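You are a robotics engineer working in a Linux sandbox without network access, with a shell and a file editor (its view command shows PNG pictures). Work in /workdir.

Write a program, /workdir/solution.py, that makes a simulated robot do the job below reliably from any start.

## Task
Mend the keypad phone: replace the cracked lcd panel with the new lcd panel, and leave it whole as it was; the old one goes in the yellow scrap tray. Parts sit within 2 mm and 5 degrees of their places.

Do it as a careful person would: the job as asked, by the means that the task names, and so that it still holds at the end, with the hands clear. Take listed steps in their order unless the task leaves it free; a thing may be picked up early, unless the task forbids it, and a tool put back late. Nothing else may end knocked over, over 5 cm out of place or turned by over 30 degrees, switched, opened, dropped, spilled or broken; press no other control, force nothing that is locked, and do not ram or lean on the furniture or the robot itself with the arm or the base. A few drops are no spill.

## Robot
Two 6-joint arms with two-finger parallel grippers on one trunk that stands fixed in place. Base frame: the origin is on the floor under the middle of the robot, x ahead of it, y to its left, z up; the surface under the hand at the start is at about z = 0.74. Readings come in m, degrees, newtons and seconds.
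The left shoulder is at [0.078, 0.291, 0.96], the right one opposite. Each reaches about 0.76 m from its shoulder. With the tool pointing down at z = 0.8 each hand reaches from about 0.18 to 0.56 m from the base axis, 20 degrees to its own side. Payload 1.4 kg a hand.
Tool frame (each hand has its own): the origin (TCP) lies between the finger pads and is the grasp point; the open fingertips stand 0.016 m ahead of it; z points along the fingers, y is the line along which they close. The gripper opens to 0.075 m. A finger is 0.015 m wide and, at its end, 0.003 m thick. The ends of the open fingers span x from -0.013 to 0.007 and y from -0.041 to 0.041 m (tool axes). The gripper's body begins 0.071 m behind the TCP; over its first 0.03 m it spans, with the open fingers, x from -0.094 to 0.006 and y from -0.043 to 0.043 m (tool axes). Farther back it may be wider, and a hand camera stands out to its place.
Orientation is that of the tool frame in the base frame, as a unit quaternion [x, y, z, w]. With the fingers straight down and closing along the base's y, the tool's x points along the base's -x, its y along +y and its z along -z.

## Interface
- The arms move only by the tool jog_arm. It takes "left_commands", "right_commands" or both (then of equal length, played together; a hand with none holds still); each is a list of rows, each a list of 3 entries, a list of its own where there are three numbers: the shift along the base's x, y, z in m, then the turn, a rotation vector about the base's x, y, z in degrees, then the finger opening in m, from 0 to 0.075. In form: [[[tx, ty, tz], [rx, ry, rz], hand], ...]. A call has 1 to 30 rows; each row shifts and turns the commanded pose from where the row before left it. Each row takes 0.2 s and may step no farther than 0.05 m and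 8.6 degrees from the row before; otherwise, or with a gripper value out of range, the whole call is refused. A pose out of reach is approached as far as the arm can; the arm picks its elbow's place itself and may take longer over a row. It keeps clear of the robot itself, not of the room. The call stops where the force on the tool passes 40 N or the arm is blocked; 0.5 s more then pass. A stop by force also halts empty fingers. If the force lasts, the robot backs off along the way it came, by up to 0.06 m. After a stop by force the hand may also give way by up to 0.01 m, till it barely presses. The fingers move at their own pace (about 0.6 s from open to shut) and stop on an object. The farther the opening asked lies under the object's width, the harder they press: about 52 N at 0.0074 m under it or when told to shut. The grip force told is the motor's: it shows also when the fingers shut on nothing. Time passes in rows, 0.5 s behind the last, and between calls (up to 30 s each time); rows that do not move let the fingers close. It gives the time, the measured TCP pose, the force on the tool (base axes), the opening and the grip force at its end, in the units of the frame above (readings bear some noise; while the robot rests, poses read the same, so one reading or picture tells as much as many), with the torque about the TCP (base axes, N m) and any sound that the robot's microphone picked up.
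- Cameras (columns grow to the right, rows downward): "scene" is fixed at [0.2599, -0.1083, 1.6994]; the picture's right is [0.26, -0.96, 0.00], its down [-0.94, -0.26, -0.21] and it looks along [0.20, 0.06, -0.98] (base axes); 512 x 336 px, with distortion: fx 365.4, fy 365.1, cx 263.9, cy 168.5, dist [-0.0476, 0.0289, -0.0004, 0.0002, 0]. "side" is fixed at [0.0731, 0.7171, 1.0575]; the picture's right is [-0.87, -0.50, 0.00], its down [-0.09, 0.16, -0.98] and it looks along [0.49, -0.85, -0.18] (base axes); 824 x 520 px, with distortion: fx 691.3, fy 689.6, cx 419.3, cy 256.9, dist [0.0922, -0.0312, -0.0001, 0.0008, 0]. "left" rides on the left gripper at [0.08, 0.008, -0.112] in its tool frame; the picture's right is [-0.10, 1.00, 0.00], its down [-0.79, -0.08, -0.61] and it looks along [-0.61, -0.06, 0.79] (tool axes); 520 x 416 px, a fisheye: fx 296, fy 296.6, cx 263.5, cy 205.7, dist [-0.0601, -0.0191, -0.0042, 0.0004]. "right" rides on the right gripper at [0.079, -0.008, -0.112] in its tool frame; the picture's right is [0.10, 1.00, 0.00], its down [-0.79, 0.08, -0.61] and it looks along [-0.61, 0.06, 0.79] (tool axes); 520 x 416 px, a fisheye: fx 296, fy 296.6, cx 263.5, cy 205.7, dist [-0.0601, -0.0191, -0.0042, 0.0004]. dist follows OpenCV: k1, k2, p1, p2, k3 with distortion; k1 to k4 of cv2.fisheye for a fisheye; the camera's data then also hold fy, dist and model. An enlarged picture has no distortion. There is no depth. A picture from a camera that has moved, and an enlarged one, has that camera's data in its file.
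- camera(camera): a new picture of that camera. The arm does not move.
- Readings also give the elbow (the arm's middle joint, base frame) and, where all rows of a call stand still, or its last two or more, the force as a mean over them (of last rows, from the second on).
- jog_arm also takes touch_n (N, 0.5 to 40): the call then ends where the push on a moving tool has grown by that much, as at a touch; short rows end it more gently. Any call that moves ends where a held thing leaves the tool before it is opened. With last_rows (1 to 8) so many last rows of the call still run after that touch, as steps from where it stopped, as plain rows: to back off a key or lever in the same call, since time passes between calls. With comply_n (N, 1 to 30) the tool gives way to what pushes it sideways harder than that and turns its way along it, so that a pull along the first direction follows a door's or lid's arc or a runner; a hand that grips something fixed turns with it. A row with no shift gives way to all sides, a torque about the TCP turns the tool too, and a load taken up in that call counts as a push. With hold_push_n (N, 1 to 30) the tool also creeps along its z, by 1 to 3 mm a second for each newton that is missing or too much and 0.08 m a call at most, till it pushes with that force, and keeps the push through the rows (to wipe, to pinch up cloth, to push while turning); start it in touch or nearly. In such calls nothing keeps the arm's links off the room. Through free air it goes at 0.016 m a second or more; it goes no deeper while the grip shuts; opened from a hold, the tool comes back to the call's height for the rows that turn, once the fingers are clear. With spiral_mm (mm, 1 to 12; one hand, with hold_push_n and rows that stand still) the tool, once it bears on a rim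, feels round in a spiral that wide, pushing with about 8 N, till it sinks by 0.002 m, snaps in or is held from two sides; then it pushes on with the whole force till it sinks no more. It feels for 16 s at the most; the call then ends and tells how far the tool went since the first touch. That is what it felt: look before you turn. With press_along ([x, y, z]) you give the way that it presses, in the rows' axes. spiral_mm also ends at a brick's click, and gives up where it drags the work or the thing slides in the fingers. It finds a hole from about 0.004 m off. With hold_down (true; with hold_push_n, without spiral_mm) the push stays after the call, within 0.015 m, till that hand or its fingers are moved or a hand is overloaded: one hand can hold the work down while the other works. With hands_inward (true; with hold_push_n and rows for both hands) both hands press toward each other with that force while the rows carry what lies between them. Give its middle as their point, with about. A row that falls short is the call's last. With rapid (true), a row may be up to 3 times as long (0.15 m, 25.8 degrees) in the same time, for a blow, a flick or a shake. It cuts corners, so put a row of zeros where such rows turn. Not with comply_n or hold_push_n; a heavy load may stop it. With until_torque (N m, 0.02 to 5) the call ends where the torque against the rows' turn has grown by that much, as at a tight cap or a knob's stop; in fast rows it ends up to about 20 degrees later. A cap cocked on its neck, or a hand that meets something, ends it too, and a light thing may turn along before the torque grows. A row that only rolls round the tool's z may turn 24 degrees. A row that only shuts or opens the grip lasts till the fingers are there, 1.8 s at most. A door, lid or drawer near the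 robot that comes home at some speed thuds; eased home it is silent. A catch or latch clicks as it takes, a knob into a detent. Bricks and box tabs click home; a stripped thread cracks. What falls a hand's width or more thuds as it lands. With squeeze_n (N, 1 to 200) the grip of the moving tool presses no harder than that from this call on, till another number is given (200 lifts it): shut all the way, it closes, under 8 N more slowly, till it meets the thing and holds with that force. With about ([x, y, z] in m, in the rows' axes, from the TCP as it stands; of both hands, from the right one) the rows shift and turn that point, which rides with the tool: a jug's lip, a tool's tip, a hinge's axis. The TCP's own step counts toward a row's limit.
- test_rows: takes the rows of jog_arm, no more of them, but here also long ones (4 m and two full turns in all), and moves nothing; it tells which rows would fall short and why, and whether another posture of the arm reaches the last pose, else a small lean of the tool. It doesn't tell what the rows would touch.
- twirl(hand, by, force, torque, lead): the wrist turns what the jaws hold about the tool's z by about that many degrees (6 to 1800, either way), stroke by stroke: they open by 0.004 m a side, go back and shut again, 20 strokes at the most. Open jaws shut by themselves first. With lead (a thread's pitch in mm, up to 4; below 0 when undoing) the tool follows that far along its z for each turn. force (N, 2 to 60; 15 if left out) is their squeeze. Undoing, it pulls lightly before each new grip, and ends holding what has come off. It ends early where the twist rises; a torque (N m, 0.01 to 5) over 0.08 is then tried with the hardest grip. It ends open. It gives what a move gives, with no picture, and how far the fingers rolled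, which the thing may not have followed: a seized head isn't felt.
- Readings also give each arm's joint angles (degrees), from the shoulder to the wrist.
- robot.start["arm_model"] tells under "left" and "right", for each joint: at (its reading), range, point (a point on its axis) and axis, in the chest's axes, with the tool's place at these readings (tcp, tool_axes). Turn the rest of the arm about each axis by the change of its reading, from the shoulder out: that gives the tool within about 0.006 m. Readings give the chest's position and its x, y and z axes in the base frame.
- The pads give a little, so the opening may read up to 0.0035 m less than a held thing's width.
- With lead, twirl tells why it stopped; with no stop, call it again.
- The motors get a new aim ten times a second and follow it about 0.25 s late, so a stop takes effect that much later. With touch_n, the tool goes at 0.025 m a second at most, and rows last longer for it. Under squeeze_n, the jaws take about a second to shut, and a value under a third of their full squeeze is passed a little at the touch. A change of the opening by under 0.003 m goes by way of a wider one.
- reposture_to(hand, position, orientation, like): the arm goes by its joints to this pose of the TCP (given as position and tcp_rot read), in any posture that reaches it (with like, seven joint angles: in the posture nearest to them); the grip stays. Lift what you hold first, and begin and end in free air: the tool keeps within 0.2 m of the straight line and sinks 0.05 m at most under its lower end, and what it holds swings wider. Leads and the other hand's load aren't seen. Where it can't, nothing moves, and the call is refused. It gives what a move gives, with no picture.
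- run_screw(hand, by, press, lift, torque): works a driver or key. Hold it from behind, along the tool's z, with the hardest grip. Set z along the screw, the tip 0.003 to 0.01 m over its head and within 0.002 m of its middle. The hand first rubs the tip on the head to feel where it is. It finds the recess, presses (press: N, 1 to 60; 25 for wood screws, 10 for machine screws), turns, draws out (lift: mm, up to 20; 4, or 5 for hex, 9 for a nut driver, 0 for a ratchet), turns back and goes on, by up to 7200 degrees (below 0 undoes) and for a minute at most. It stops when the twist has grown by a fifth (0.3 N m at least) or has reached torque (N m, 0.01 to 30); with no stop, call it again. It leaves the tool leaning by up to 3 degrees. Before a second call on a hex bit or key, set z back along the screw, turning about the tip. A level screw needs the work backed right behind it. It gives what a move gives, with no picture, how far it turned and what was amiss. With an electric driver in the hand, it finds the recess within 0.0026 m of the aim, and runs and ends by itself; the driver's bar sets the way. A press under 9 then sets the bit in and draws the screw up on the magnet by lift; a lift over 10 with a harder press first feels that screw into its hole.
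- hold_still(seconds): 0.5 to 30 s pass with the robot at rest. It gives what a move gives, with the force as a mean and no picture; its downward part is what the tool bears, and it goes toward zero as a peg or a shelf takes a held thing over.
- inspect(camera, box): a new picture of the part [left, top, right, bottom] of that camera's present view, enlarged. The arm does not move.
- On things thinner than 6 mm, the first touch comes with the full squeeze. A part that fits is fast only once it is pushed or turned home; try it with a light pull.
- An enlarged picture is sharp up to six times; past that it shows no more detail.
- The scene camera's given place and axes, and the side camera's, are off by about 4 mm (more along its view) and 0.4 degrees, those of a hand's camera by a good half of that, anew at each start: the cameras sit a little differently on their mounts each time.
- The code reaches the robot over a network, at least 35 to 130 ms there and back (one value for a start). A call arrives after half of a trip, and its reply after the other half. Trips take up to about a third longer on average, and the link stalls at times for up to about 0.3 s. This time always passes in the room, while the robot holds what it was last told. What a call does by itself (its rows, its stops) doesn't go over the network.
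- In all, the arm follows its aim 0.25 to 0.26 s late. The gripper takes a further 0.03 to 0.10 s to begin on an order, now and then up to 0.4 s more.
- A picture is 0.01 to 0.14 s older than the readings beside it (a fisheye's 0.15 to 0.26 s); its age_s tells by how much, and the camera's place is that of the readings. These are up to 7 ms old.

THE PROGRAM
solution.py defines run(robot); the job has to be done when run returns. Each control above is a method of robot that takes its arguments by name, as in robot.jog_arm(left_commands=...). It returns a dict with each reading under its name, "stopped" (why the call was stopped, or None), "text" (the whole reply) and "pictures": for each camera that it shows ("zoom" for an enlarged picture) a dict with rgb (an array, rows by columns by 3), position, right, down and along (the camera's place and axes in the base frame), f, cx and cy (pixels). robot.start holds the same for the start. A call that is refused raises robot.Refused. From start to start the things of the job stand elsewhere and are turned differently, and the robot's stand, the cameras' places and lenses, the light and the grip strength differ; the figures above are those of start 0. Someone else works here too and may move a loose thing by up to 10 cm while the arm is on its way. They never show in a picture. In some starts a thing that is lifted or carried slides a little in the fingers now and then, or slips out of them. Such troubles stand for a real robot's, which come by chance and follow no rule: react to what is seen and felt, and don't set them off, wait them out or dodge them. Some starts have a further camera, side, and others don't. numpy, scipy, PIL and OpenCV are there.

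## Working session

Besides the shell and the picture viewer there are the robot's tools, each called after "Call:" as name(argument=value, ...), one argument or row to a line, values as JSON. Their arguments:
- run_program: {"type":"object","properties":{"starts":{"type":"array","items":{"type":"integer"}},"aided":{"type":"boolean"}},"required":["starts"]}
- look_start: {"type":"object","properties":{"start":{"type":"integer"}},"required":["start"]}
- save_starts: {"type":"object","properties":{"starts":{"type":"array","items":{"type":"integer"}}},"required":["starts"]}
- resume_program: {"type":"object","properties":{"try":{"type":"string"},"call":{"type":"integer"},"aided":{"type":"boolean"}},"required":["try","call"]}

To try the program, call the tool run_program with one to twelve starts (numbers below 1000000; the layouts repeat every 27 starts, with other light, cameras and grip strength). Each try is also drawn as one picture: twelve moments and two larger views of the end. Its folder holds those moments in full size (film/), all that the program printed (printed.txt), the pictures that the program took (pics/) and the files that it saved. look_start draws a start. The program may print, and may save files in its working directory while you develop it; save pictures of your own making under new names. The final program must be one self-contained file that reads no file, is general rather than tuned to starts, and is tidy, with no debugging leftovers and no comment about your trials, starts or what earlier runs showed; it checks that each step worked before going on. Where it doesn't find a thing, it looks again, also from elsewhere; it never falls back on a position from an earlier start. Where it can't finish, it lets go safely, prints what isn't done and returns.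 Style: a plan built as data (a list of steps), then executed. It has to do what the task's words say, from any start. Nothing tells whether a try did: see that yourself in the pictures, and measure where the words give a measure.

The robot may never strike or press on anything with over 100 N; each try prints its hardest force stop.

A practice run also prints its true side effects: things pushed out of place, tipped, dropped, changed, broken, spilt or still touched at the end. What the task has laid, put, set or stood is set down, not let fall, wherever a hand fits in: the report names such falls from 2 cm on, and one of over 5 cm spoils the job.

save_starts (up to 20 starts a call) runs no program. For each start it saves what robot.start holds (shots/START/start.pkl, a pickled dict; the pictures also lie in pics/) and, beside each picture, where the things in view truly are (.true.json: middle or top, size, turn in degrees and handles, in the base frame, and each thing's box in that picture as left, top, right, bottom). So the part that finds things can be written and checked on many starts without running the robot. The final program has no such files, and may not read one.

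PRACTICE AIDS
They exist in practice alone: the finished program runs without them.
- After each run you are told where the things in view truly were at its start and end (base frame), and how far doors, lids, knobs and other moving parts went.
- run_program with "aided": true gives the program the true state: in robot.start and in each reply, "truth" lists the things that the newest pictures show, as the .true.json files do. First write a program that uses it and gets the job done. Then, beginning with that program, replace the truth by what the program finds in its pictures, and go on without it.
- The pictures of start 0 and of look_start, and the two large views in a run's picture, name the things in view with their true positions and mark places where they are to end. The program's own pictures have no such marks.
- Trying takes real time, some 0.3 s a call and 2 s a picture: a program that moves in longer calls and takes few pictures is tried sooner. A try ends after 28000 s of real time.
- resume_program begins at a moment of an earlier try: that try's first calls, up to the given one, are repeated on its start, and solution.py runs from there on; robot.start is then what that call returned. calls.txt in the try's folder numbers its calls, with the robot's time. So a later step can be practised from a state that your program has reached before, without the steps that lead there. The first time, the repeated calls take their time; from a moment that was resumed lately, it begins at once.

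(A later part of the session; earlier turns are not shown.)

```bash
cd /workdir && cat src/0_head.py src/f_parts.py src/g_job.py src/z_run.py
```

```text
"""Replaces the cracked lcd panel of a keypad phone that lies face down in a holder.

The cover, the rear housing and the board are laid aside, the panels are exchanged and the parts go back in.
Things are found by colour and then measured by fitting their outlines to the pictures of the hands' cameras;
the holder, which is bolted down, serves to correct the arms' readings. PLAN, at the end, lists the steps.
"""
# ---------------------------------------------------------------- the things of the job

@dataclass(eq=False)
class Thing:
    name: str
    size: tuple
    pattern: list  # (colours, half size, centre) patches as seen from above; the earlier ones cover the later
    shape: Shape = None

    def corners(self, pose, margin=0):
        half = np.divide(self.size[:2], 2) + margin
        return carry(pose, corners((*-half, 0), (*half, self.size[2])))


@dataclass
class Hold:
    """How the fingers come to a part."""
    height: float  # of the fingertips over the part's underside
    spare: float  # opening beyond the part's width
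    lands: bool  # whether the fingertips are set on what lies beside the part
    snug: float = None  # a smaller spare for that, where it is a narrow ledge


@dataclass(eq=False)
class Part(Thing):
    seat: np.ndarray = None  # its place in the holder's frame
    play: float = 1.3  # how far its corners may lie beside that place
    squeeze: float = 25.0
    give: float = 0.4  # how much less than its width the opening reads
    in_phone: Hold = None
    loose: Hold = None
    grips: tuple = ()  # (azimuth, lean, y) of the hand in the part's frame that suit the phone, the best first
    loose_grips: tuple = ()  # further ones for moves that keep away from the phone
    lead: np.ndarray = None  # where, from its seat, it first touches the phone on its way in
    riders: tuple = ()  # (name, outline) of the small parts that lie loose on it
    pushes: tuple = ()  # (force along the holder's x, y, z in N, roll in degrees) that bring it home from there

    def width(self, grip):
        return self.size[1 if grip[0] % 180 == 0 else 0]


def wiggle(down, side, roll, count=8):
    angles = np.arange(count) * 2 * np.pi / count
    return tuple((side * np.cos(angle), side * np.sin(angle), -down, roll * np.sin(2 * angle)) for angle in angles)


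PRESS = tuple((0, 0, -down, 0) for down in (8, 13, 18, 18, 12, 6))
MIDDLE = (0, 0)
PHONE = Thing("phone", (68, 176, 34), [("dark pale", (3, 3), (0, -19)), ("red", (24, 57), MIDDLE),
                                      ("pale dark bench", (34, 88), MIDDLE), ("bench", (60, 110), MIDDLE)], HOLDER)
TRAY = Thing("scrap tray", (90, 110, 24), [("yellow orange pale", (30, 30), MIDDLE), ("yellow", (45, 55), MIDDLE), ("bench dark", (53, 63), MIDDLE)],
             TRAY_SHAPE)
TRAY_FLOOR = 4.0
OVER_PHONE = ((270, 0), (270, 5), (270, 10), (270, 14))
ANY_WAY = ((270, 0), (90, 0), (270, -15), (90, -15))
OFF_CENTRE = ((270, 0, 28), (270, 0, -28), (90, 0, 28), (90, 0, -28))
# The back is the rear housing with the battery in it and the red cover on it.
BACK = Part("back", (48, 114, 12.55), [("dark pale", (3, 3), (0, -19)), ("red", (24, 57), MIDDLE), ("bench dark", (40, 73), MIDDLE)], BACK_SHAPE,
            seat=shift(z=27), in_phone=Hold(2.3, 27, False), loose=Hold(3, 18, False), grips=OVER_PHONE,
            loose_grips=ANY_WAY + OFF_CENTRE, lead=shift(z=2.5), pushes=wiggle(4, 2.5, 1) + PRESS)
BOARD = Part("board", (42.4, 108.8, 3), [("pale dark red orange", (16, 14), (0, 29)), ("pale dark red orange", (11, 9), (0, -38)),
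                                         ("green", (21, 54), MIDDLE), ("bench dark pale", (28, 61), MIDDLE)], BOARD_SHAPE,
             seat=shift(z=28.5), squeeze=22, give=1.4, in_phone=Hold(-1.2, 18, True, 3.6), loose=Hold(0, 10, True),
             grips=((270, 0, -2), (270, 5, -5), (270, 10, -8), (270, 14, -8)), loose_grips=ANY_WAY, lead=shift(z=3),
             riders=(("loudspeaker", LOUDSPEAKER), ("camera module", CAMERA_MODULE)), pushes=wiggle(2, 2.5, 1) + ((0, 0, -3, 0),))
FLEX = ("orange red", (9, 5), (0, 17))
ROUND_PANEL = ("bench dark yellow", (23, 28), MIDDLE), ("bench yellow", (42, 48), MIDDLE)
NEW_PANEL = Part("new panel", (35, 46, 3.1), [("green", (4, 4), (0, -10.5)), FLEX, ("pale", (17.5, 23), MIDDLE), *ROUND_PANEL],
                 PANEL_SHAPE + GREEN_DOT, seat=shift(0, -23.88, 25.45), play=0.6, give=1.0, in_phone=Hold(0, 9, True), loose=Hold(0, 14, True),
                 grips=((270, 5), (270, 9), (270, 13), (270, 17)),
                 loose_grips=tuple((azimuth, lean) for lean in (0, -15, -25, -35, -42) for azimuth in (270, 90, 180, 0)),
                 lead=shift(1.7, 1.7, 2.0) @ spin(2.3, -2.2, 0),
                 pushes=tuple((-side, -side, -down, roll) for side, down, roll in (
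                     (1, 1, 0), (1.5, 1, 0), (2, 1, 0), (2.5, 1, 0), (2.5, 1, 0), (2.5, 2.5, 0), (2.5, 3.5, 0.8), (2.5, 3.5, 1.5), (2.5, 3.5, 0),
                     (2.5, 4.5, -0.8), (2.5, 4.5, -1.5), (2.5, 4.5, 0), (2.5, 5.5, 0.8), (2.5, 5.5, 1.5), (2.5, 5.5, 0), (2.5, 6, -1.5), (2.5, 6, 0))))
OLD_PANEL = replace(NEW_PANEL, name="cracked panel", shape=PANEL_SHAPE,
                    pattern=[FLEX, ("pale orange", (4, 4), (0, -10.5)), ("pale orange", (17.5, 23), MIDDLE), *ROUND_PANEL])
PANELS = (OLD_PANEL, NEW_PANEL)
PARTS = (*PANELS, BOARD, BACK)

# ---------------------------------------------------------------- the job

FREE_Z = BENCH_Z + 105
CARRY_Z = BENCH_Z + 48
HEADROOM = 16
PINCH = 9  # how far under a part's width the fingers are told to go
WHOLE_PHONE = HOLDER + BACK.shape.at(BACK.seat)
HELD_DOUBT = (0.5, 1, 0.4, 3, 1.5, 1)
RIDER_DOUBT = (0.3, 0.3, 0.2, 0.2, 0.2, 0.2)
SYNC_DOUBT = (10, 10, 10, 0.25, 0.3, 0.3)


def grip_pose(grip, height=0.0):
    """The tip's pose in a part's frame, with the fingers' lowest corner at that height."""
    azimuth, lean, along = (*grip, 0)[:3]
    return pointing((0, along, height + 5.5 * abs(np.sin(np.radians(lean)))), azimuth, lean)


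def apart(first, second):
    return np.linalg.norm((first - second)[:2, 3])


def best_of(options, merit, enough):
    """The first option whose merit is enough, or else the best."""
    rated = []
    for option in options:
        rated.append((merit(option), option))
        if rated[-1][0] >= enough:
            break
    return max(rated, key=lambda each: each[0])[1]


def is_new(picture, pose):
    """Whether the panel at that pose bears the green dot, which may be pale with glare."""
    dot, face = (np.median(np.log1p(picture.sample(picture.project(rim.at(pose).points)[None])[0]) @ (-1, 1, 0))
                 for rim in (circle(0, -10.5, 3, 3), rectangle((-12, 12), (-20, 6), 3)))
    return dot - face > 0.06


def on_bench(pose):
    return shift(z=BENCH_Z - pose[2, 3]) @ level(pose)


def tumbled(part, pose):
    """Poses round the given one, turned, tipped and raised, in which a fallen part may lie."""
    tips = [spin(*angles) for angles in ((0, 0), (0, 12), (0, -12), (0, 28), (0, -28), (10, 0), (-10, 0))]
    return [guess @ shift(z=-part.corners(tip)[:, 2].min()) @ tip for guess in about(on_bench(pose), (0, -8, 8, -16, 16), (0, 9, 19, 29)) for tip in tips]


@dataclass
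class Load:
    arm: Arm
    part: Part
    grip: tuple
    held: np.ndarray  # the part's pose in the tip's frame

    @property
    def pose(self):
        return self.arm.tip @ self.held

    def tip_for(self, pose):
        return pose @ inverse(self.held)


class Job:
    def __init__(self, robot):
        self.robot = robot
        self.arms = [Arm(robot, side) for side in ("left", "right")]
        self.scene = Picture(robot.start["pictures"]["scene"])
        self.poses, self.parked, self.fast = {}, set(), set()
        self.astray = {}  # the parts that fell or that the fingers missed, and about where
        self.bare = self.strange = None  # the cells where the bench is free, and those where something may stand tall
        self.misses = []  # (thing, pose) where a close look did not show it
        self.balks = []  # (part, pose, arm, grip) of the picks that failed since the last good one
        self.in_place = {}  # for each small loose part, whether the last look showed it in its place
        self.load = None

    # ------------------------------------------------------------ moving about

    def heights(self, but=None):
        """How high things stand over the bench, cell by cell."""
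        heights = np.where(self.strange, 70.0, 6.0 * ~self.bare)
        for thing, pose in self.poses.items():
            heights[under(thing.corners(pose, 6 if isinstance(thing, Part) else 12))] = 0
        for thing, pose in self.poses.items():
            for box in thing.shape.boxes if thing is not but else ():
                points = carry(pose, corners(*box))
                heights = np.maximum(heights, under(points) * (points[:, 2].max() - BENCH_Z))
        return heights

    def travel(self, arm, goal):
        """Takes the hand to goal: high up when it is empty, and no higher than it must with a load."""
        for other in self.arms:
            if other is not arm:
                self.park(other)
        self.parked.discard(arm.side)
        if not self.load:
            return arm.go(arm.raised(arm.tip, FREE_Z), arm.raised(goal, FREE_Z), arm.raised(goal, 0), pace=35)
        poses, heights, lifts = [arm.tip, *(pose for pose, _ in arm.way(arm.tip, arm.joints, goal, 12))], self.heights(), []
        for pose in poses:
            reach = self.load.part.corners(pose @ self.load.held, (22, 16))
            lowest = min(self.load.part.corners(pose @ self.load.held)[:, 2].min(), pose[2, 3])
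            lifts.append(min(heights[under(reach)].max(initial=0) + HEADROOM, 48) + BENCH_Z - lowest + pose[2, 3])
        arm.go(*(arm.raised(shift(z=max(lifts[max(i - 1, 0):i + 2]) - pose[2, 3]) @ pose, 0) for i, pose in enumerate(poses)), arm.raised(goal, 0), pace=14)

    def park(self, arm):
        """Takes the hand out of the scene camera's view of the bench."""
        def clearance(tip):
            sight = tip[:3, 3] + (0, 0, 190) - self.scene.pose[:3, 3]
            return np.linalg.norm(self.scene.pose[:3, 3] + sight * (BENCH_Z - self.scene.pose[2, 3]) / sight[2] - GRID.mean((0, 1)))

        if arm.side not in self.parked:
            places = (pointing(arm.shoulder * (1, 1, 0) + turn((0, 0, swing)) @ (210, 0, BENCH_Z + 200), 180 + swing, 0)
                      for swing in np.sign(arm.shoulder[1]) * np.array((50, 70, 90)))
            arm.go(arm.raised(arm.tip, FREE_Z), best_of(places, clearance, 400), pace=40)
            self.parked.add(arm.side)

    def look_out(self, arm, place):
        """Brings the hand to where its camera has a clear view of that place."""
        toward = arm.bearing(place) + 180
        self.travel(arm, pointing((*place[:2], BENCH_Z + 130) + turn((0, 0, toward)) @ (80, 0, 0), toward, -20))

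    # ------------------------------------------------------------ looking

    def scene_zoom(self, points, margin=0):
        return Picture(self.robot.inspect(camera="scene", box=self.scene.box_round(points, margin))["pictures"]["zoom"])

    def outlooks(self):
        """Views of the bench, first the scene camera's and then the hands': (pictures, what hides, how to enlarge)."""
        for arm in self.arms:
            self.park(arm)
        yield [self.scene_zoom(corners((x, y, BENCH_Z), (x + 270, y + 350, BENCH_Z))) for x in (180, 450) for y in (-270, 80)], (), self.scene_zoom
        for arm, (ahead, inward) in itertools.product(self.arms, ((480, 200), (330, 280), (330, 50), (520, 0))):
            self.look_out(arm, arm.shoulder + (ahead, -inward * np.sign(arm.shoulder[1]), 0))
            yield [arm.look()], arm.blocks(), arm.look

    def search(self, *things):
        """Finds things anywhere on the bench."""
        things = [thing for thing in things if thing not in self.poses]
        for pictures, blocks, enlarge in self.outlooks() if things else ():
            if not blocks:
                colours = TopView(pictures).colours
                self.bare = cv2.medianBlur(colours["bench"].astype(np.uint8), 7) > 0
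                self.strange = cv2.medianBlur((colours["bench"] | colours["dark"] | colours["pale"]).astype(np.uint8), 7) == 0
            for thing in things:
                view = TopView(pictures, thing.size[2], blocks)
                own = [patch for patch in thing.pattern if patch[1][0] <= thing.size[0] / 2]
                spots = view.spots(own, self.astray[thing]) if thing in self.astray else []
                self.pick_out(thing, spots + view.spots(thing.pattern), enlarge, blocks)
            things = [thing for thing in things if thing not in self.poses]
            if not things:
                return
        if things:
            self.poses.update({thing: self.seat_of(thing) for thing in things if isinstance(thing, Part) and PHONE in self.poses})
            raise Trouble("did not find the " + ", the ".join(thing.name for thing in things))

    def pick_out(self, thing, spots, enlarge, blocks):
        """Of the spots where its colours show, takes the one that has the thing's outline too."""
        misses = [pose for missed, pose in self.misses if missed is thing]
        best = 0.7 - 0.03 * len(misses)
        for score, pose in spots:
            if score < 0.4 or best > 0.82:
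                continue
            trace("search", thing.name, score, pose[:3, 3], heading(pose))
            if thing is not TRAY:
                picture = enlarge(thing.corners(pose), 10)
                shape, doubt = (WHOLE_PHONE, (30, 30, 0.1, 0.05, 0.05, 15)) if thing is PHONE else (thing.shape, (30, 30, 15, 10, 10, 15))
                fit = locate(picture, shape, about(pose, (0, -6, 6, -13, 13, -20, 20)), 14, blocks, doubt, keep=6)
                snap("found", picture, fit=fit.pose, guess=pose, **({} if thing is PHONE else dict(part=thing.name)))
                trace("  outline", fit.share, fit.pose[:3, 3], heading(fit.pose), tilt(fit.pose))
                score, pose = (score + min(fit.share, 1.9 * fit.count / len(shape.outline.points))) / 2, level(fit.pose)
                if pose[2, 3] < BENCH_Z + 16:
                    sight = picture.pose[:3, 3] - pose[:3, 3]
                    pose = shift(*sight * (BENCH_Z - pose[2, 3]) / sight[2]) @ pose
                score *= thing not in PANELS or is_new(picture, fit.pose) == (thing is NEW_PANEL)
            score -= 0.1 * sum(apart(pose, miss) < 15 for miss in misses)
            if score > best:
                best, self.poses[thing] = score, pose

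    def seat_of(self, part):
        return self.poses[PHONE] @ part.seat

    def at_phone(self, part):
        return isinstance(part, Part) and part in self.poses and apart(self.poses[part], self.seat_of(part)) < 15

    def blocks(self, arm):
        """What hides the bench from the hand's camera."""
        return arm.blocks() + (self.load.part.shape.blocks(self.load.pose) if self.load else [])

    def look_at_phone(self, arm, span, shape=None):
< truncated lines 277-495 >
..., part, arm, grip):
        trace("PICK", part.name, arm.side, grip, "n", self.robot.n)
        hold, width = self.hold(part), part.width(grip)
        spare = hold.snug or hold.spare
        arm.opening = width + hold.spare
        self.travel(arm, shift(z=40) @ self.poses[part] @ grip_pose(grip, hold.height))
        self.see(arm, part, 16 if self.at_phone(part) else 25)
        edges = carry(self.poses[part] @ grip_pose((grip[0], 0, *grip[2:])), [(0, -width / 2, 0), (0, width / 2, 0)])
        hover = 2.4 if hold.snug else 5 if hold is part.in_phone else max(6, part.size[2] + 1.5 - hold.height)
        if hold.lands and hold is not part.in_phone and edges[:, 2].min() > BENCH_Z + 4:
            hold = replace(hold, height=-0.3, lands=False)
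        in_part, within = grip_pose(grip, hold.height), np.array((2.0, min(1.3, spare / 6), 1.0, 0.8, 1.5, 1.3))
        if self.room(arm, self.poses[part] @ in_part, self.heights(part)) < -14:
            raise Trouble(f"the {part.name} lies badly for that grip")
        self.astray[part] = self.poses[part]
        self.balks.append((part, self.poses[part], arm, grip))
        self.come_down(part, arm, in_part, hover, within, hold.lands)
        for _ in range(3):
            self.line_up(part, arm, in_part, hover * hold.lands, within)
            if not hold.lands or self.land_beside(part, arm, in_part, hover, width + spare):
                held = inverse(arm.tip) @ self.poses[part]
                arm.grip(width - PINCH, squeeze_n=part.squeeze)
                trace("  grip", arm.width, "n", self.robot.n, gap(self.poses[part] @ in_part, arm.tip))
                if -2 < arm.width + part.give - width < 1.1:
                    break
            arm.ease()
            arm.grip(width + hold.spare)
            arm.rise(hover + 2, 3)
        else:
            raise Trouble(f"the fingers missed the {part.name}")
        held[1, 3] = 0
        self.load, self.balks, arm.heard = Load(arm, part, grip, held), [], ""
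        self.fast.discard(part)
        del self.poses[part], self.astray[part]
        arm.rise(20)
        self.see_load()

    def let_go(self, spare):
        arm = self.load.arm
        self.poses[self.load.part], self.load = self.load.pose, None
        arm.grip(arm.width + spare)
        arm.rise(30, 6)

    def set_down(self, pose):
        arm, part = self.load.arm, self.load.part
        trace("SET DOWN", part.name, pose[:3, 3], "n", self.robot.n)
        self.travel(arm, arm.over(self.load.tip_for(pose), 22))
        self.see_load()
        goal = self.load.tip_for(pose)
        arm.settle(arm.over(goal, 8), (4, 4, 2.5, 1.5, 1.5, 4))
        if apart(arm.tip, goal) > 25:
            raise Trouble(f"the {arm.side} hand does not get to where the {part.name} is to lie")
        arm.land(arm.tip[2, 3] - goal[2, 3], beyond=20)
        arm.ease()
        self.let_go(10)
        self.poses[part] = on_bench(self.poses[part])

    def misplacement(self, part, pose):
        """How far a part's corners lie beside its seat, and how high each of them lies over it."""
        errors = part.corners(inverse(self.poses[PHONE]) @ pose) - part.corners(part.seat)
        trace("  home?", errors[::2].ravel())
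        return np.abs(errors[:, :2]).max(), errors[:, 2]

    def seated(self, part):
        """Whether a look shows the part down in its seat."""
        if not self.at_phone(part):
            return False
        _, arm, grip = self.best_way(part, self.seat_of(part), part.grips, lambda *_: self.seat_of(part))
        view = shift(z=30) @ self.seat_of(part) @ grip_pose(grip)
        if np.linalg.norm(gap(view, arm.tip)) > 20:
            self.travel(arm, view)
        self.see(arm, part, 12)
        return self.is_down(part)

    def is_down(self, part):
        beside, heights = self.misplacement(part, self.poses[part])
        return max(beside, heights.max()) < (2.0 if part in self.fast else 1.3)

    def has_caught(self, arm, part):
        """Whether the part's catches were heard to take."""
        if arm.heard.rfind("snap") > arm.heard.rfind("pop"):
            self.fast.add(part)
        return part in self.fast

    def bring_home(self):
        """One try at putting the held part into its seat."""
        arm, part = self.load.arm, self.load.part
        touch = self.seat_of(part) @ part.lead
        within = np.array((0.6, 0.6, 1.0, 0.6, 0.6, 0.4))
        self.see_load()
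        held = self.load.held
        for _ in range(6):
            self.look_at_phone(arm, 6)
            goal = arm.over(touch @ inverse(held), 3)
            trace("  seat", gap(arm.tip @ held, self.seat_of(part)))
            if (np.abs(arm.off(goal, held[:3, 3])[0]) < 1.3 * within).all():
                break
            arm.settle(goal, within, held[:3, 3], tries=7)
            trace("  lined", arm.off(goal, held[:3, 3])[0], "n", self.robot.n)
        arm.land(3, 2)
        arm.bear([(*self.poses[PHONE][:3, :3] @ push[:3], push[3]) for push in part.pushes])
        if self.has_caught(arm, part):
            return True
        unloaded = arm.errors
        try:
            self.see_load()
            self.look_at_phone(arm, 6)
            beside, heights = self.misplacement(part, self.load.pose)
        finally:
            arm.assume(unloaded)
        return beside < part.play and heights.mean() < 1.3

    # ------------------------------------------------------------ after a mishap

    def regain(self):
        if any(arm.stopped for arm in self.arms):
            for arm in self.arms:
                arm.regain()

    def free_hands(self):
        """What is still held is set down on the bench, and the hands come up."""
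        if self.load:
            arm, part = self.load.arm, self.load.part
            self.astray[part] = self.load.pose
            arm.grip(part.width(self.load.grip) - PINCH)
            if arm.width > part.width(self.load.grip) - 5:
                arm.rise(12)
                self.set_down(self.aside(part, arm, self.load.grip))
            self.load = None
        for arm in self.arms:
            if arm.side not in self.parked:
                arm.grip(min(max(arm.width + 8, 40), 75))
                arm.go(arm.raised(arm.tip, CARRY_Z), pace=8)

    def withdraw(self):
        """Ends the work early. A part that cannot be taken to a free spot is set down where it is."""
        def lower():
            if self.load:
                self.load.arm.land(0, beyond=120)
                self.load.arm.ease()
                self.let_go(10)

        for action in (self.free_hands, self.free_hands, lower, self.finish):
            try:
                self.regain()
                action()
            except (Trouble, self.robot.Refused) as trouble:
                print(f"drawing back: {trouble}")

    def shove(self, part):
        """Pushes a part that the fingers cannot get round along the bench; a push off its middle makes it veer."""
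        pose, heights, plans = on_bench(self.poses[part]), self.heights(part), []
        for side, veer in itertools.product((0, 90, 180, 270), (0, -1, 1)):
            behind = spin(z=side) @ shift(-part.width((side + 90, 0)) / 2 - 13, -0.28 * veer * part.width((side, 0)))
            end = pose @ spin(z=side) @ shift(42, 12 * veer) @ spin(z=10 * veer - side)
            way = (pose @ spin(z=side + 10 * veer))[:3, 0]
            rammed = np.minimum(heights, 16)[under(part.corners(end, 3)) & ~under(part.corners(pose, 3))].mean()
            crowding = min(self.crowding(part, end, grip, heights, 7) for grip in part.loose_grips[:4])
            clutter = np.minimum(heights, 16)[under(part.corners(end, 10))].mean()
            for arm, roll in itertools.product(self.arms, (0, -90, 90)):
                start = behind @ grip_pose((roll, 0))
                merit = self.room(arm, pose @ start, heights) - self.clash(pose @ start, 0, 4, heights)
                plans.append((merit - 3 * rammed - 0.5 * min(crowding, 8) - 2 * clutter, arm, start, way, end))
        merit, arm, start, way, self.astray[part] = max(plans, key=lambda plan: plan[0])
        trace("SHOVE", part.name, merit, arm.side, start[:3, 3], heading(start), way, "n", self.robot.n)
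        arm.opening = 30
        self.travel(arm, shift(z=40) @ pose @ start)
        self.see(arm, part, 16)
        start, arm.opening = on_bench(self.poses.pop(part)) @ start, 2
        arm.go(shift(z=20) @ start, pace=10)
        arm.settle(arm.over(start, 12), (2, 2, 3, 2, 2, 5))
        arm.land(12, 1.5, beyond=12)
        arm.go(shift(z=-4) @ arm.tip, shift(*way * 60 - (0, 0, 4)) @ arm.tip, pace=4)
        arm.go(shift(*(0, 0, 15) - way * 10) @ arm.tip, pace=4)

    def tidy(self, part):
        """Sees to it that a part lies in its seat, or flat on the bench with room for the fingers."""
        def best_way():
            return self.best_way(part, self.poses[part], part.grips + part.loose_grips, lambda *_: self.poses[part])

        for _ in range(4):
            self.search(TRAY, part)
            if part is OLD_PANEL and self.scrapped(part):
                return
            _, arm, grip = best_way()
            arm.opening = 75
            self.travel(arm, shift(z=45) @ level(self.poses[part]) @ grip_pose(grip))
            self.see(arm, part, 20)
            pose, (_, arm, grip) = self.poses[part], best_way()
            crowding, later = (self.crowding(part, pose, grip, self.heights(part), hold.spare) for hold in (self.hold(part), part.loose))
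            flat = tilt(pose) < 4 and pose[2, 3] < BENCH_Z + 4 and len(self.balked(part, pose)) < 2
            trace("TIDY", part.name, carry(inverse(self.poses[PHONE]), pose[:3, 3]), turn_of(pose), arm.side, grip, "crowding", crowding, "n", self.robot.n)
            if self.at_phone(part) and self.is_down(part) or flat and later < 1 and grip in part.grips + ANY_WAY:
                return
            if crowding < 1 and len(self.balked(part, pose)) < 2 or part.corners(pose)[:, 2].min() > BENCH_Z + 9:
                self.pick(part, arm, grip)
                return self.set_down(self.aside(part, arm, grip))
            self.shove(part)
        self.search(part)

    def recover(self):
        self.regain()
        self.free_hands()
        for part in PARTS:
            if part in self.astray:
                self.tidy(part)
                self.astray.pop(part, None)

    # ------------------------------------------------------------ the plan's steps

    def prepare(self):
        for arm in self.arms:
            self.park(arm)
            if not arm.find_fingers():
                raise Trouble(f"the {arm.side} hand's camera does not make out the fingers")
        self.search(PHONE, TRAY, NEW_PANEL)
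        for part in (BACK, BOARD, OLD_PANEL):
            self.poses[part] = self.seat_of(part)
        for arm in self.arms[::-1]:
            self.look_out(arm, self.poses[PHONE][:3, 3])
            self.look_at_phone(arm, 30, WHOLE_PHONE)

    def set_aside(self, part):
        self.search(part)
        if self.at_phone(part):
            self.fetch(part, lambda arm, grip: self.aside(part, arm, grip))
            arm = self.load.arm
            self.set_down(self.aside(part, arm, self.load.grip))
            self.see(arm, part, 12)

    def scrap(self, part):
        self.search(TRAY, part)
        if not self.scrapped(part):
            self.fetch(part, self.in_tray)
            arm, grip = self.load.arm, self.load.grip
            self.travel(arm, shift(z=CARRY_Z - BENCH_Z) @ self.load.tip_for(self.in_tray(arm, grip)))
            self.see(arm, TRAY, 20)
            self.set_down(self.in_tray(arm, grip, 24))
            del self.poses[TRAY], self.poses[part]
            self.search(TRAY, part)
        if not self.scrapped(part):
            raise Trouble(f"the {part.name} does not lie in the tray")

    def scrapped(self, part):
        return (np.abs(carry(inverse(self.poses[TRAY]), self.poses[part][:3, 3])[:2]) < (29, 39)).all()

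    def fit(self, part):
        self.search(part)
        if self.seated(part):
            return
        seat = self.seat_of(part)
        self.fetch(part, lambda *_: seat, for_phone=True)
        arm = self.load.arm
        if carry(inverse(self.load.pose), arm.tip[:3, 3])[2] < -1.8:
            raise Trouble(f"the {part.name} sits too deep in the fingers")
        trace("FIT", part.name, "n", self.robot.n)
        self.travel(arm, shift(z=20) @ self.load.tip_for(seat))
        for _ in range(4):
            if self.bring_home():
                break
            arm.go(shift(z=10) @ arm.tip, pace=3)
        else:
            raise Trouble(f"the {part.name} does not go into its seat")
        self.let_go(6 if part is NEW_PANEL else 14)
        self.poses[part] = seat
        if not self.seated(part):
            raise Trouble(f"the {part.name} is not down in its seat")

    def snap_on(self, part):
        """Fits a part with catches; if they were not heard to take, presses on it with the shut fingers."""
        self.fit(part)
        if part in self.fast:
            return
        _, arm, grip = self.best_way(part, self.seat_of(part), part.grips, lambda *_: self.seat_of(part))
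        goal = self.seat_of(part) @ grip_pose(grip, part.size[2])
        arm.grip(4)
        arm.settle(arm.over(goal, 5), (3, 3, 1.5, 2, 2, 5))
        arm.land(5)
        arm.bear(PRESS)
        self.has_caught(arm, part)
        arm.opening = 60
        arm.go(shift(z=10) @ arm.tip, shift(z=20) @ goal, pace=4)
        if not self.seated(part):
            raise Trouble(f"the {part.name} does not stay shut")

    def finish(self):
        for arm in self.arms:
            self.park(arm)


PLAN = (("find the phone, the scrap tray and the new panel", Job.prepare),
        ("take off the back", Job.set_aside, BACK),
        ("take out the board", Job.set_aside, BOARD),
        ("put the cracked panel in the scrap tray", Job.scrap, OLD_PANEL),
        ("fit the new panel", Job.fit, NEW_PANEL),
        ("put the board back", Job.fit, BOARD),
        ("snap the back on", Job.snap_on, BACK),
        ("draw the hands clear", Job.finish))
TRIES = 7


def carry_out(job, title, action, *things):
    for attempt in range(TRIES):
        try:
            if attempt:
                job.recover()
            action(job, *things)
            return True
        except (Trouble, job.robot.Refused) as trouble:
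            print(f"{title}: {trouble}")
            trace("TROUBLE", title, trouble, "n", job.robot.n)
    return False


def run(robot):
    job = Job(robot)
    for number, step in enumerate(PLAN):
        if not carry_out(job, *step):
            job.withdraw()
            print("Not done:", "; ".join(title for title, *_ in PLAN[number:]))
            break
    else:
        print("The new panel is in, the phone is shut and the cracked panel lies in the scrap tray.")
    for name, in_place in job.in_place.items():
        if not in_place:
            print(f"Not done: the {name} was not seen in its place.")
```

```bash
cd /workdir && sed -n 185,415p src/g_job.py
```

```text
    def blocks(self, arm):
        """What hides the bench from the hand's camera."""
        return arm.blocks() + (self.load.part.shape.blocks(self.load.pose) if self.load else [])

    def look_at_phone(self, arm, span, shape=None):
        """A picture of the phone, by which the arm's readings are corrected."""
        holder = self.poses[PHONE]
        picture = arm.look(PHONE.corners(holder), 1.3 * span)
        inside = [part for part in PARTS if self.at_phone(part)]
        shape = shape or (HOLDER if set(inside) - set(PANELS) else HOLDER + OPEN_FRONT)
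        shape = shape.behind(part.shape.at(shift(*carry(inverse(holder), self.poses[part][:3, 3]))) for part in inside)
        fit = locate(picture, shape, [holder], span, self.blocks(arm), LOOSE if span > 20 else SYNC_DOUBT)
        if fit.share < 0.8:
            bent = [arm.tip @ inverse(arm.actual(arm.joints + WRIST * angle)[0]) @ holder for angle in (0, -4, 4, -8, 8)]
            wide = locate(picture, shape, [guess for pose in bent for guess in about(pose, (0, -4, 4), (0, -8, 8))], 35, self.blocks(arm), keep=12, enough=0.8)
            trace("  wide", fit.share, fit.count, wide.share, wide.count)
            fit = max(fit, wide, key=lambda each: each.count)
        tip = arm.tip
        snap("phone", picture, tip=tip, width=arm.width, fit=fit.pose)
        if fit.share < 0.6:
            raise Trouble(f"the {arm.side} hand's camera does not make out the holder")
        arm.is_really_at(holder @ inverse(fit.pose) @ tip)
        trace("  sync", arm.side, fit.share, fit.count, gap(arm.tip, tip))
        picture.pose = arm.tip @ arm.mount
        return picture

    def see(self, arm, part, span=6):
        """Measures a thing that lies about where it is thought to be."""
        pose = self.poses[part]
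        if self.at_phone(part):
            picture = self.look_at_phone(arm, span)
            if part.size[1] < 60:
                picture = arm.look(part.corners(pose), 20)
            fit = max((refit(picture, part.shape, guess, self.blocks(arm), (3, 3, 1, 2, 1, 3), 8) for guess in (self.seat_of(part), pose)),
                      key=lambda each: each.share)
        elif part is TRAY:
            picture = arm.look(part.corners(pose), 2 * span)
            fit = cover_patch(picture, "yellow", part.shape.outline.points, pose, span)
        else:
            picture = arm.look(part.corners(pose), 2 * span)
            guesses = about(pose, (0, -7, 7), (0, 7)) if span > 8 else [pose]
            fit = locate(picture, part.shape, guesses, span, self.blocks(arm), (30, 30, 8, 5, 5, 15), keep=6)
        if part is not TRAY and fit.share < 0.72:
            trace("  poor", fit.share, fit.pose[:3, 3])
            wide = arm.look(part.corners(pose, 30))
            found = locate(wide, part.shape, tumbled(part, pose), 30, self.blocks(arm), keep=16)
            snap("wide", wide, tip=arm.tip, width=arm.width, fit=found.pose, part=part.name, guess=pose)
            trace("  wide", found.share, found.count, found.pose[:3, 3])
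            if found.share > fit.share:
                picture, fit = wide, found
        snap("see", picture, tip=arm.tip, width=arm.width, fit=fit.pose, part=part.name, guess=pose)
        trace("  see", part.name, fit.share, fit.count, "moved", gap(fit.pose, pose), "at", fit.pose[:3, 3], "tilt", tilt(fit.pose), "seat", gap(fit.pose, self.seat_of(part)) if self.at_phone(part) else "")
        mistaken = part in PANELS and not self.at_phone(part) and is_new(picture, fit.pose) != (part is NEW_PANEL)
        if fit.share < (0.85 if part is TRAY else 0.68) or mistaken:
            self.misses.append((part, self.poses.pop(part)))
            raise Trouble(f"the {part.name} is not where it was")
        self.poses[part] = fit.pose
        for name, outline in getattr(part, "riders", ()):
            self.in_place[name] = track(picture, Shape(outline), fit.pose, (5, 3, 2), self.blocks(arm), RIDER_DOUBT).share > 0.5
            trace2("  rider", name, self.in_place[name])

    def see_load(self):
        """Measures how the part sits in the fingers."""
        arm, part, pose = self.load.arm, self.load.part, self.load.pose
        if arm.width < part.width(self.load.grip) - 5:
            raise Trouble(f"the {part.name} has left the fingers")
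        picture = arm.look(part.corners(pose), 16)
        fit = refit(picture, part.shape, pose, arm.blocks(), HELD_DOUBT, 12)
        snap("load", picture, tip=arm.tip, width=arm.width, fit=fit.pose, part=part.name, guess=pose)
        trace("  load", part.name, fit.share, fit.count, "w", arm.width, "moved", gap(fit.pose, pose), "held", gap(inverse(fit.pose) @ arm.tip, grip_pose((270, 0))))
        if fit.share < 0.55:
            raise Trouble(f"the {part.name} does not sit right in the fingers")
        self.load.held = inverse(arm.tip) @ fit.pose

    # ------------------------------------------------------------ choosing hand, grip and place

    def free_spot(self, part, wish):
        """The pose nearest to wish, and turned like it, where the bench has room for the part and the fingers."""
        taken = ~self.bare
        for thing, pose in self.poses.items():
            if thing is not part:
                taken = taken | under(thing.corners(pose))
        middle = np.array(taken.shape) // 2
        kernel = under(part.corners(frame(GRID[tuple(middle)], wish[:3, :3]), (22, 12)))
        kernel = kernel[middle[0] - 50:middle[0] + 51, middle[1] - 50:middle[1] + 51].astype(np.float32)
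        clash = kernel.sum() - cv2.filter2D((~taken).astype(np.float32), -1, kernel, borderType=cv2.BORDER_CONSTANT)
        return frame(GRID.reshape(-1, 3)[(np.linalg.norm(GRID - wish[:3, 3], axis=2) + 3 * clash).argmin()], wish[:3, :3])

    @staticmethod
    def facing(arm, place, grip):
        """The level pose at place in which that grip leaves the wrist unrolled."""
        return frame(place, turn((0, 0, arm.bearing(place) + 180 - grip[0])))

    @property
    def between_arms(self):
        middle = (self.arms[0].shoulder + self.arms[1].shoulder) * (0.5, 0.5, 0) + (290, 0, BENCH_Z)
        return middle + np.array([(0, 0, 0), (45, -50, 0), (45, 50, 0), (0, -90, 0), (0, 90, 0)])

    def aside(self, part, arm, grip):
        """Where to lay a part down: the big ones side by side next to the holder, the one that comes off last the nearest."""
        holder, heights = self.poses[PHONE], self.heights(part)
        wishes = [self.facing(arm, place, grip) for place in self.between_arms]
        if part not in PANELS:
            inward = (self.arms[0].shoulder - holder[:3, 3]) * (1, 1, 0)
            across = 80 + 72 * (BOARD, BACK).index(part)
            spot = self.free_spot(part, shift(*inward * across / max(abs(inward @ holder[:3, 0]), 300)) @ holder)
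            wishes.insert(0, spot @ spin(z=min(0, self.arms[0].bearing(spot[:3, 3]) - self.arms[0].bearing(holder[:3, 3]))))
        return best_of((self.free_spot(part, wish) for wish in wishes), lambda spot: self.room(arm, spot @ grip_pose(grip), heights), -1)

    def in_tray(self, arm, grip, most=12):
        """Where to lay a panel in the tray; it is tipped, by up to most, where that spares the arm a stretch."""
        tray = self.poses[TRAY]
        toward = carry(inverse(tray), arm.shoulder) * (1, 1, 0)
        place = carry(tray, toward / np.linalg.norm(toward) * (7, 15, 0) + (0, 0, TRAY_FLOOR))
        for lean in range(0, min(most, 54 + grip[1]) + 1, 6):
            axis = turn((0, 0, arm.bearing(place))) @ (0, -lean, 0)
            goal = moved(self.facing(arm, place, grip), np.r_[0, 0, 23 * np.sin(np.radians(lean)), axis])
            if arm.posture(goal @ grip_pose(grip, 30))[1] > 8 - lean / 2:
                break
        return goal

    @staticmethod
    def room(arm, tip, heights):
        """How well the arm manages that pose: the joints' margin up to 2, less if the camera comes near the trunk or something on the bench."""
        camera = carry(tip, arm.mount[:3, 3])
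        margin = min(arm.posture(shift(z=20) @ tip)[1], (camera[0] - arm.shoulder[0] - 140) / 4, 2)
        near = (np.linalg.norm(GRID[..., :2] - camera[:2], axis=2) < 50) & (BENCH_Z + heights + 25 > camera[2])
        return margin - min(0.02 * near.sum(), 6)

    @staticmethod
    def clash(tip, shut, opening, heights):
        """How deep the fingers at that pose would go into things while they close from opening to shut."""
        hull = carry(tip, finger_hull(shut, opening))
        return max(0, (BENCH_Z + heights[cells_of(hull)] - hull[:, 2])[heights[cells_of(hull)] > 0].max(initial=0) - 2)

    def hold(self, part):
        """How to come to a part where it lies now."""
        if part in self.astray:
            return replace(part.loose, spare=7)
        return part.in_phone if self.at_phone(part) else part.loose

    def crowding(self, part, pose, grip, heights, spare):
        return self.clash(pose @ grip_pose(grip), part.width(grip), part.width(grip) + spare + 4, heights)

    def balked(self, part, pose):
        """The hands and grips that have failed on the part lying there."""
        return [(arm, grip) for thing, place, arm, grip in self.balks if thing is part and apart(place, pose) < 6]

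    def best_way(self, part, pose, grips, goal_of):
        """(merit, arm, grip) for a move of the part from pose; the merit is below zero where it strains the arm."""
        ways, heights = [], self.heights(part)
        hold = self.hold(part) if part in self.astray else part.in_phone if apart(pose, self.seat_of(part)) < 15 else part.loose
        for arm, (rank, grip) in itertools.product(self.arms, enumerate(grips)):
            margin = self.room(arm, pose @ grip_pose(grip), heights)
            if margin > -12:
                margin = min(margin, self.room(arm, goal_of(arm, grip) @ grip_pose(grip), heights))
                margin -= 0 if hold is part.in_phone else min(0.8 * self.crowding(part, pose, grip, heights, hold.spare), 8)
            ways.append((margin - 0.05 * rank - 0.7 * self.balked(part, pose).count((arm, grip)), arm, grip))
        return max(ways, key=lambda way: way[0])

    def fetch(self, part, goal_of, for_phone=False):
        """Takes the part with a hand and a grip that reach goal_of(arm, grip), if need be by way of a place between the arms."""
        self.search(part)
        grips = part.grips if for_phone else part.loose_grips + part.grips
        first_grips = part.grips if self.at_phone(part) else part.loose_grips + part.grips
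        merit, arm, grip = self.best_way(part, self.poses[part], [grip for grip in grips if grip in first_grips], goal_of)
        trace("direct", merit, arm.side, grip)

        def relays():
            for place, azimuth in itertools.product(self.between_arms[:3], (180, 210, 150, 240, 120)):
                stop = self.free_spot(part, frame(place, turn((0, 0, azimuth - part.grips[0][0]))))
                yield stop, self.best_way(part, self.poses[part], first_grips, lambda *_: stop), self.best_way(part, stop, grips, goal_of)

        if merit < -1.5:
            stop, first, second = best_of(relays(), lambda relay: min(relay[1][0], relay[2][0]), 0)
            trace("relay", first[0], second[0], stop[:3, 3], heading(stop), first[1].side, first[2], second[1].side, second[2])
            if min(first[0], second[0]) > merit + 1:
                self.pick(part, *first[1:])
                self.set_down(stop)
                merit, arm, grip = second
        if merit < -12:
            self.misses.append((part, self.poses.pop(part)))
            raise Trouble(f"no hand can take the {part.name} where it has to go")
        self.pick(part, arm, grip)

    # ------------------------------------------------------------ handling

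    def come_down(self, part, arm, in_part, hover, within, to_land):
        """Lowers the open fingers to hover over their place at the part, in short steps where something tall is near."""
        goal, half = self.poses[part] @ in_part, arm.opening / 2 + 16
        tallest = self.heights(part)[under(carry(goal, corners((-20, -half, 0), (16, half, 0))))].max()
        top = np.clip(BENCH_Z + tallest + 10 - goal[2, 3], hover + 12, 40)
        arm.go(shift(z=top) @ goal, pace=10)
        for height in np.arange(top, hover + 12, -8):
            arm.settle(shift(z=height) @ goal, 2 * within)
        arm.settle(arm.over(goal, hover) if to_land else shift(z=hover) @ goal, 2 * within)

    def line_up(self, part, arm, in_part, hover, within):
        """Looks and corrects till the tip is hover over its place at the part."""
        for look in range(8):
            self.see(arm, part)
            goal = arm.over(self.poses[part] @ in_part, hover)
            if (np.abs(arm.off(goal)[0]) < (1.3 + 0.03 * look ** 2) * within).all():
                return
            arm.settle(goal, within)
            trace("  lined", arm.off(goal)[0], "n", self.robot.n)
            if np.abs(arm.off(goal)[0][:3]).max() > 4:
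                break
        raise Trouble(f"the fingers do not get beside the {part.name}")

    def land_beside(self, part, arm, in_part, hover, opening):
        """Sets the fingertips down; whether a look shows them beside the part, and the part undisturbed."""
        before = self.poses[part]
        if opening < arm.opening:
            arm.grip(opening)
            if arm.width > opening + 1:
                return False
        arm.land(hover, 5)
        self.see(arm, part)
        error = arm.off(self.poses[part] @ in_part)[0]
        trace("  landed", error, "turned", gap(self.poses[part], before)[3:], "n", self.robot.n)
        return error[2] < 2.4 and np.abs(gap(self.poses[part], before)[3:5]).max() < 4

    def pick(self, part, arm, grip):
        trace("PICK", part.name, arm.side, grip, "n", self.robot.n)
        hold, width = self.hold(part), part.width(grip)
        spare = hold.snug or hold.spare
        arm.opening = width + hold.spare
        self.travel(arm, shift(z=40) @ self.poses[part] @ grip_pose(grip, hold.height))
        self.see(arm, part, 16 if self.at_phone(part) else 25)
```

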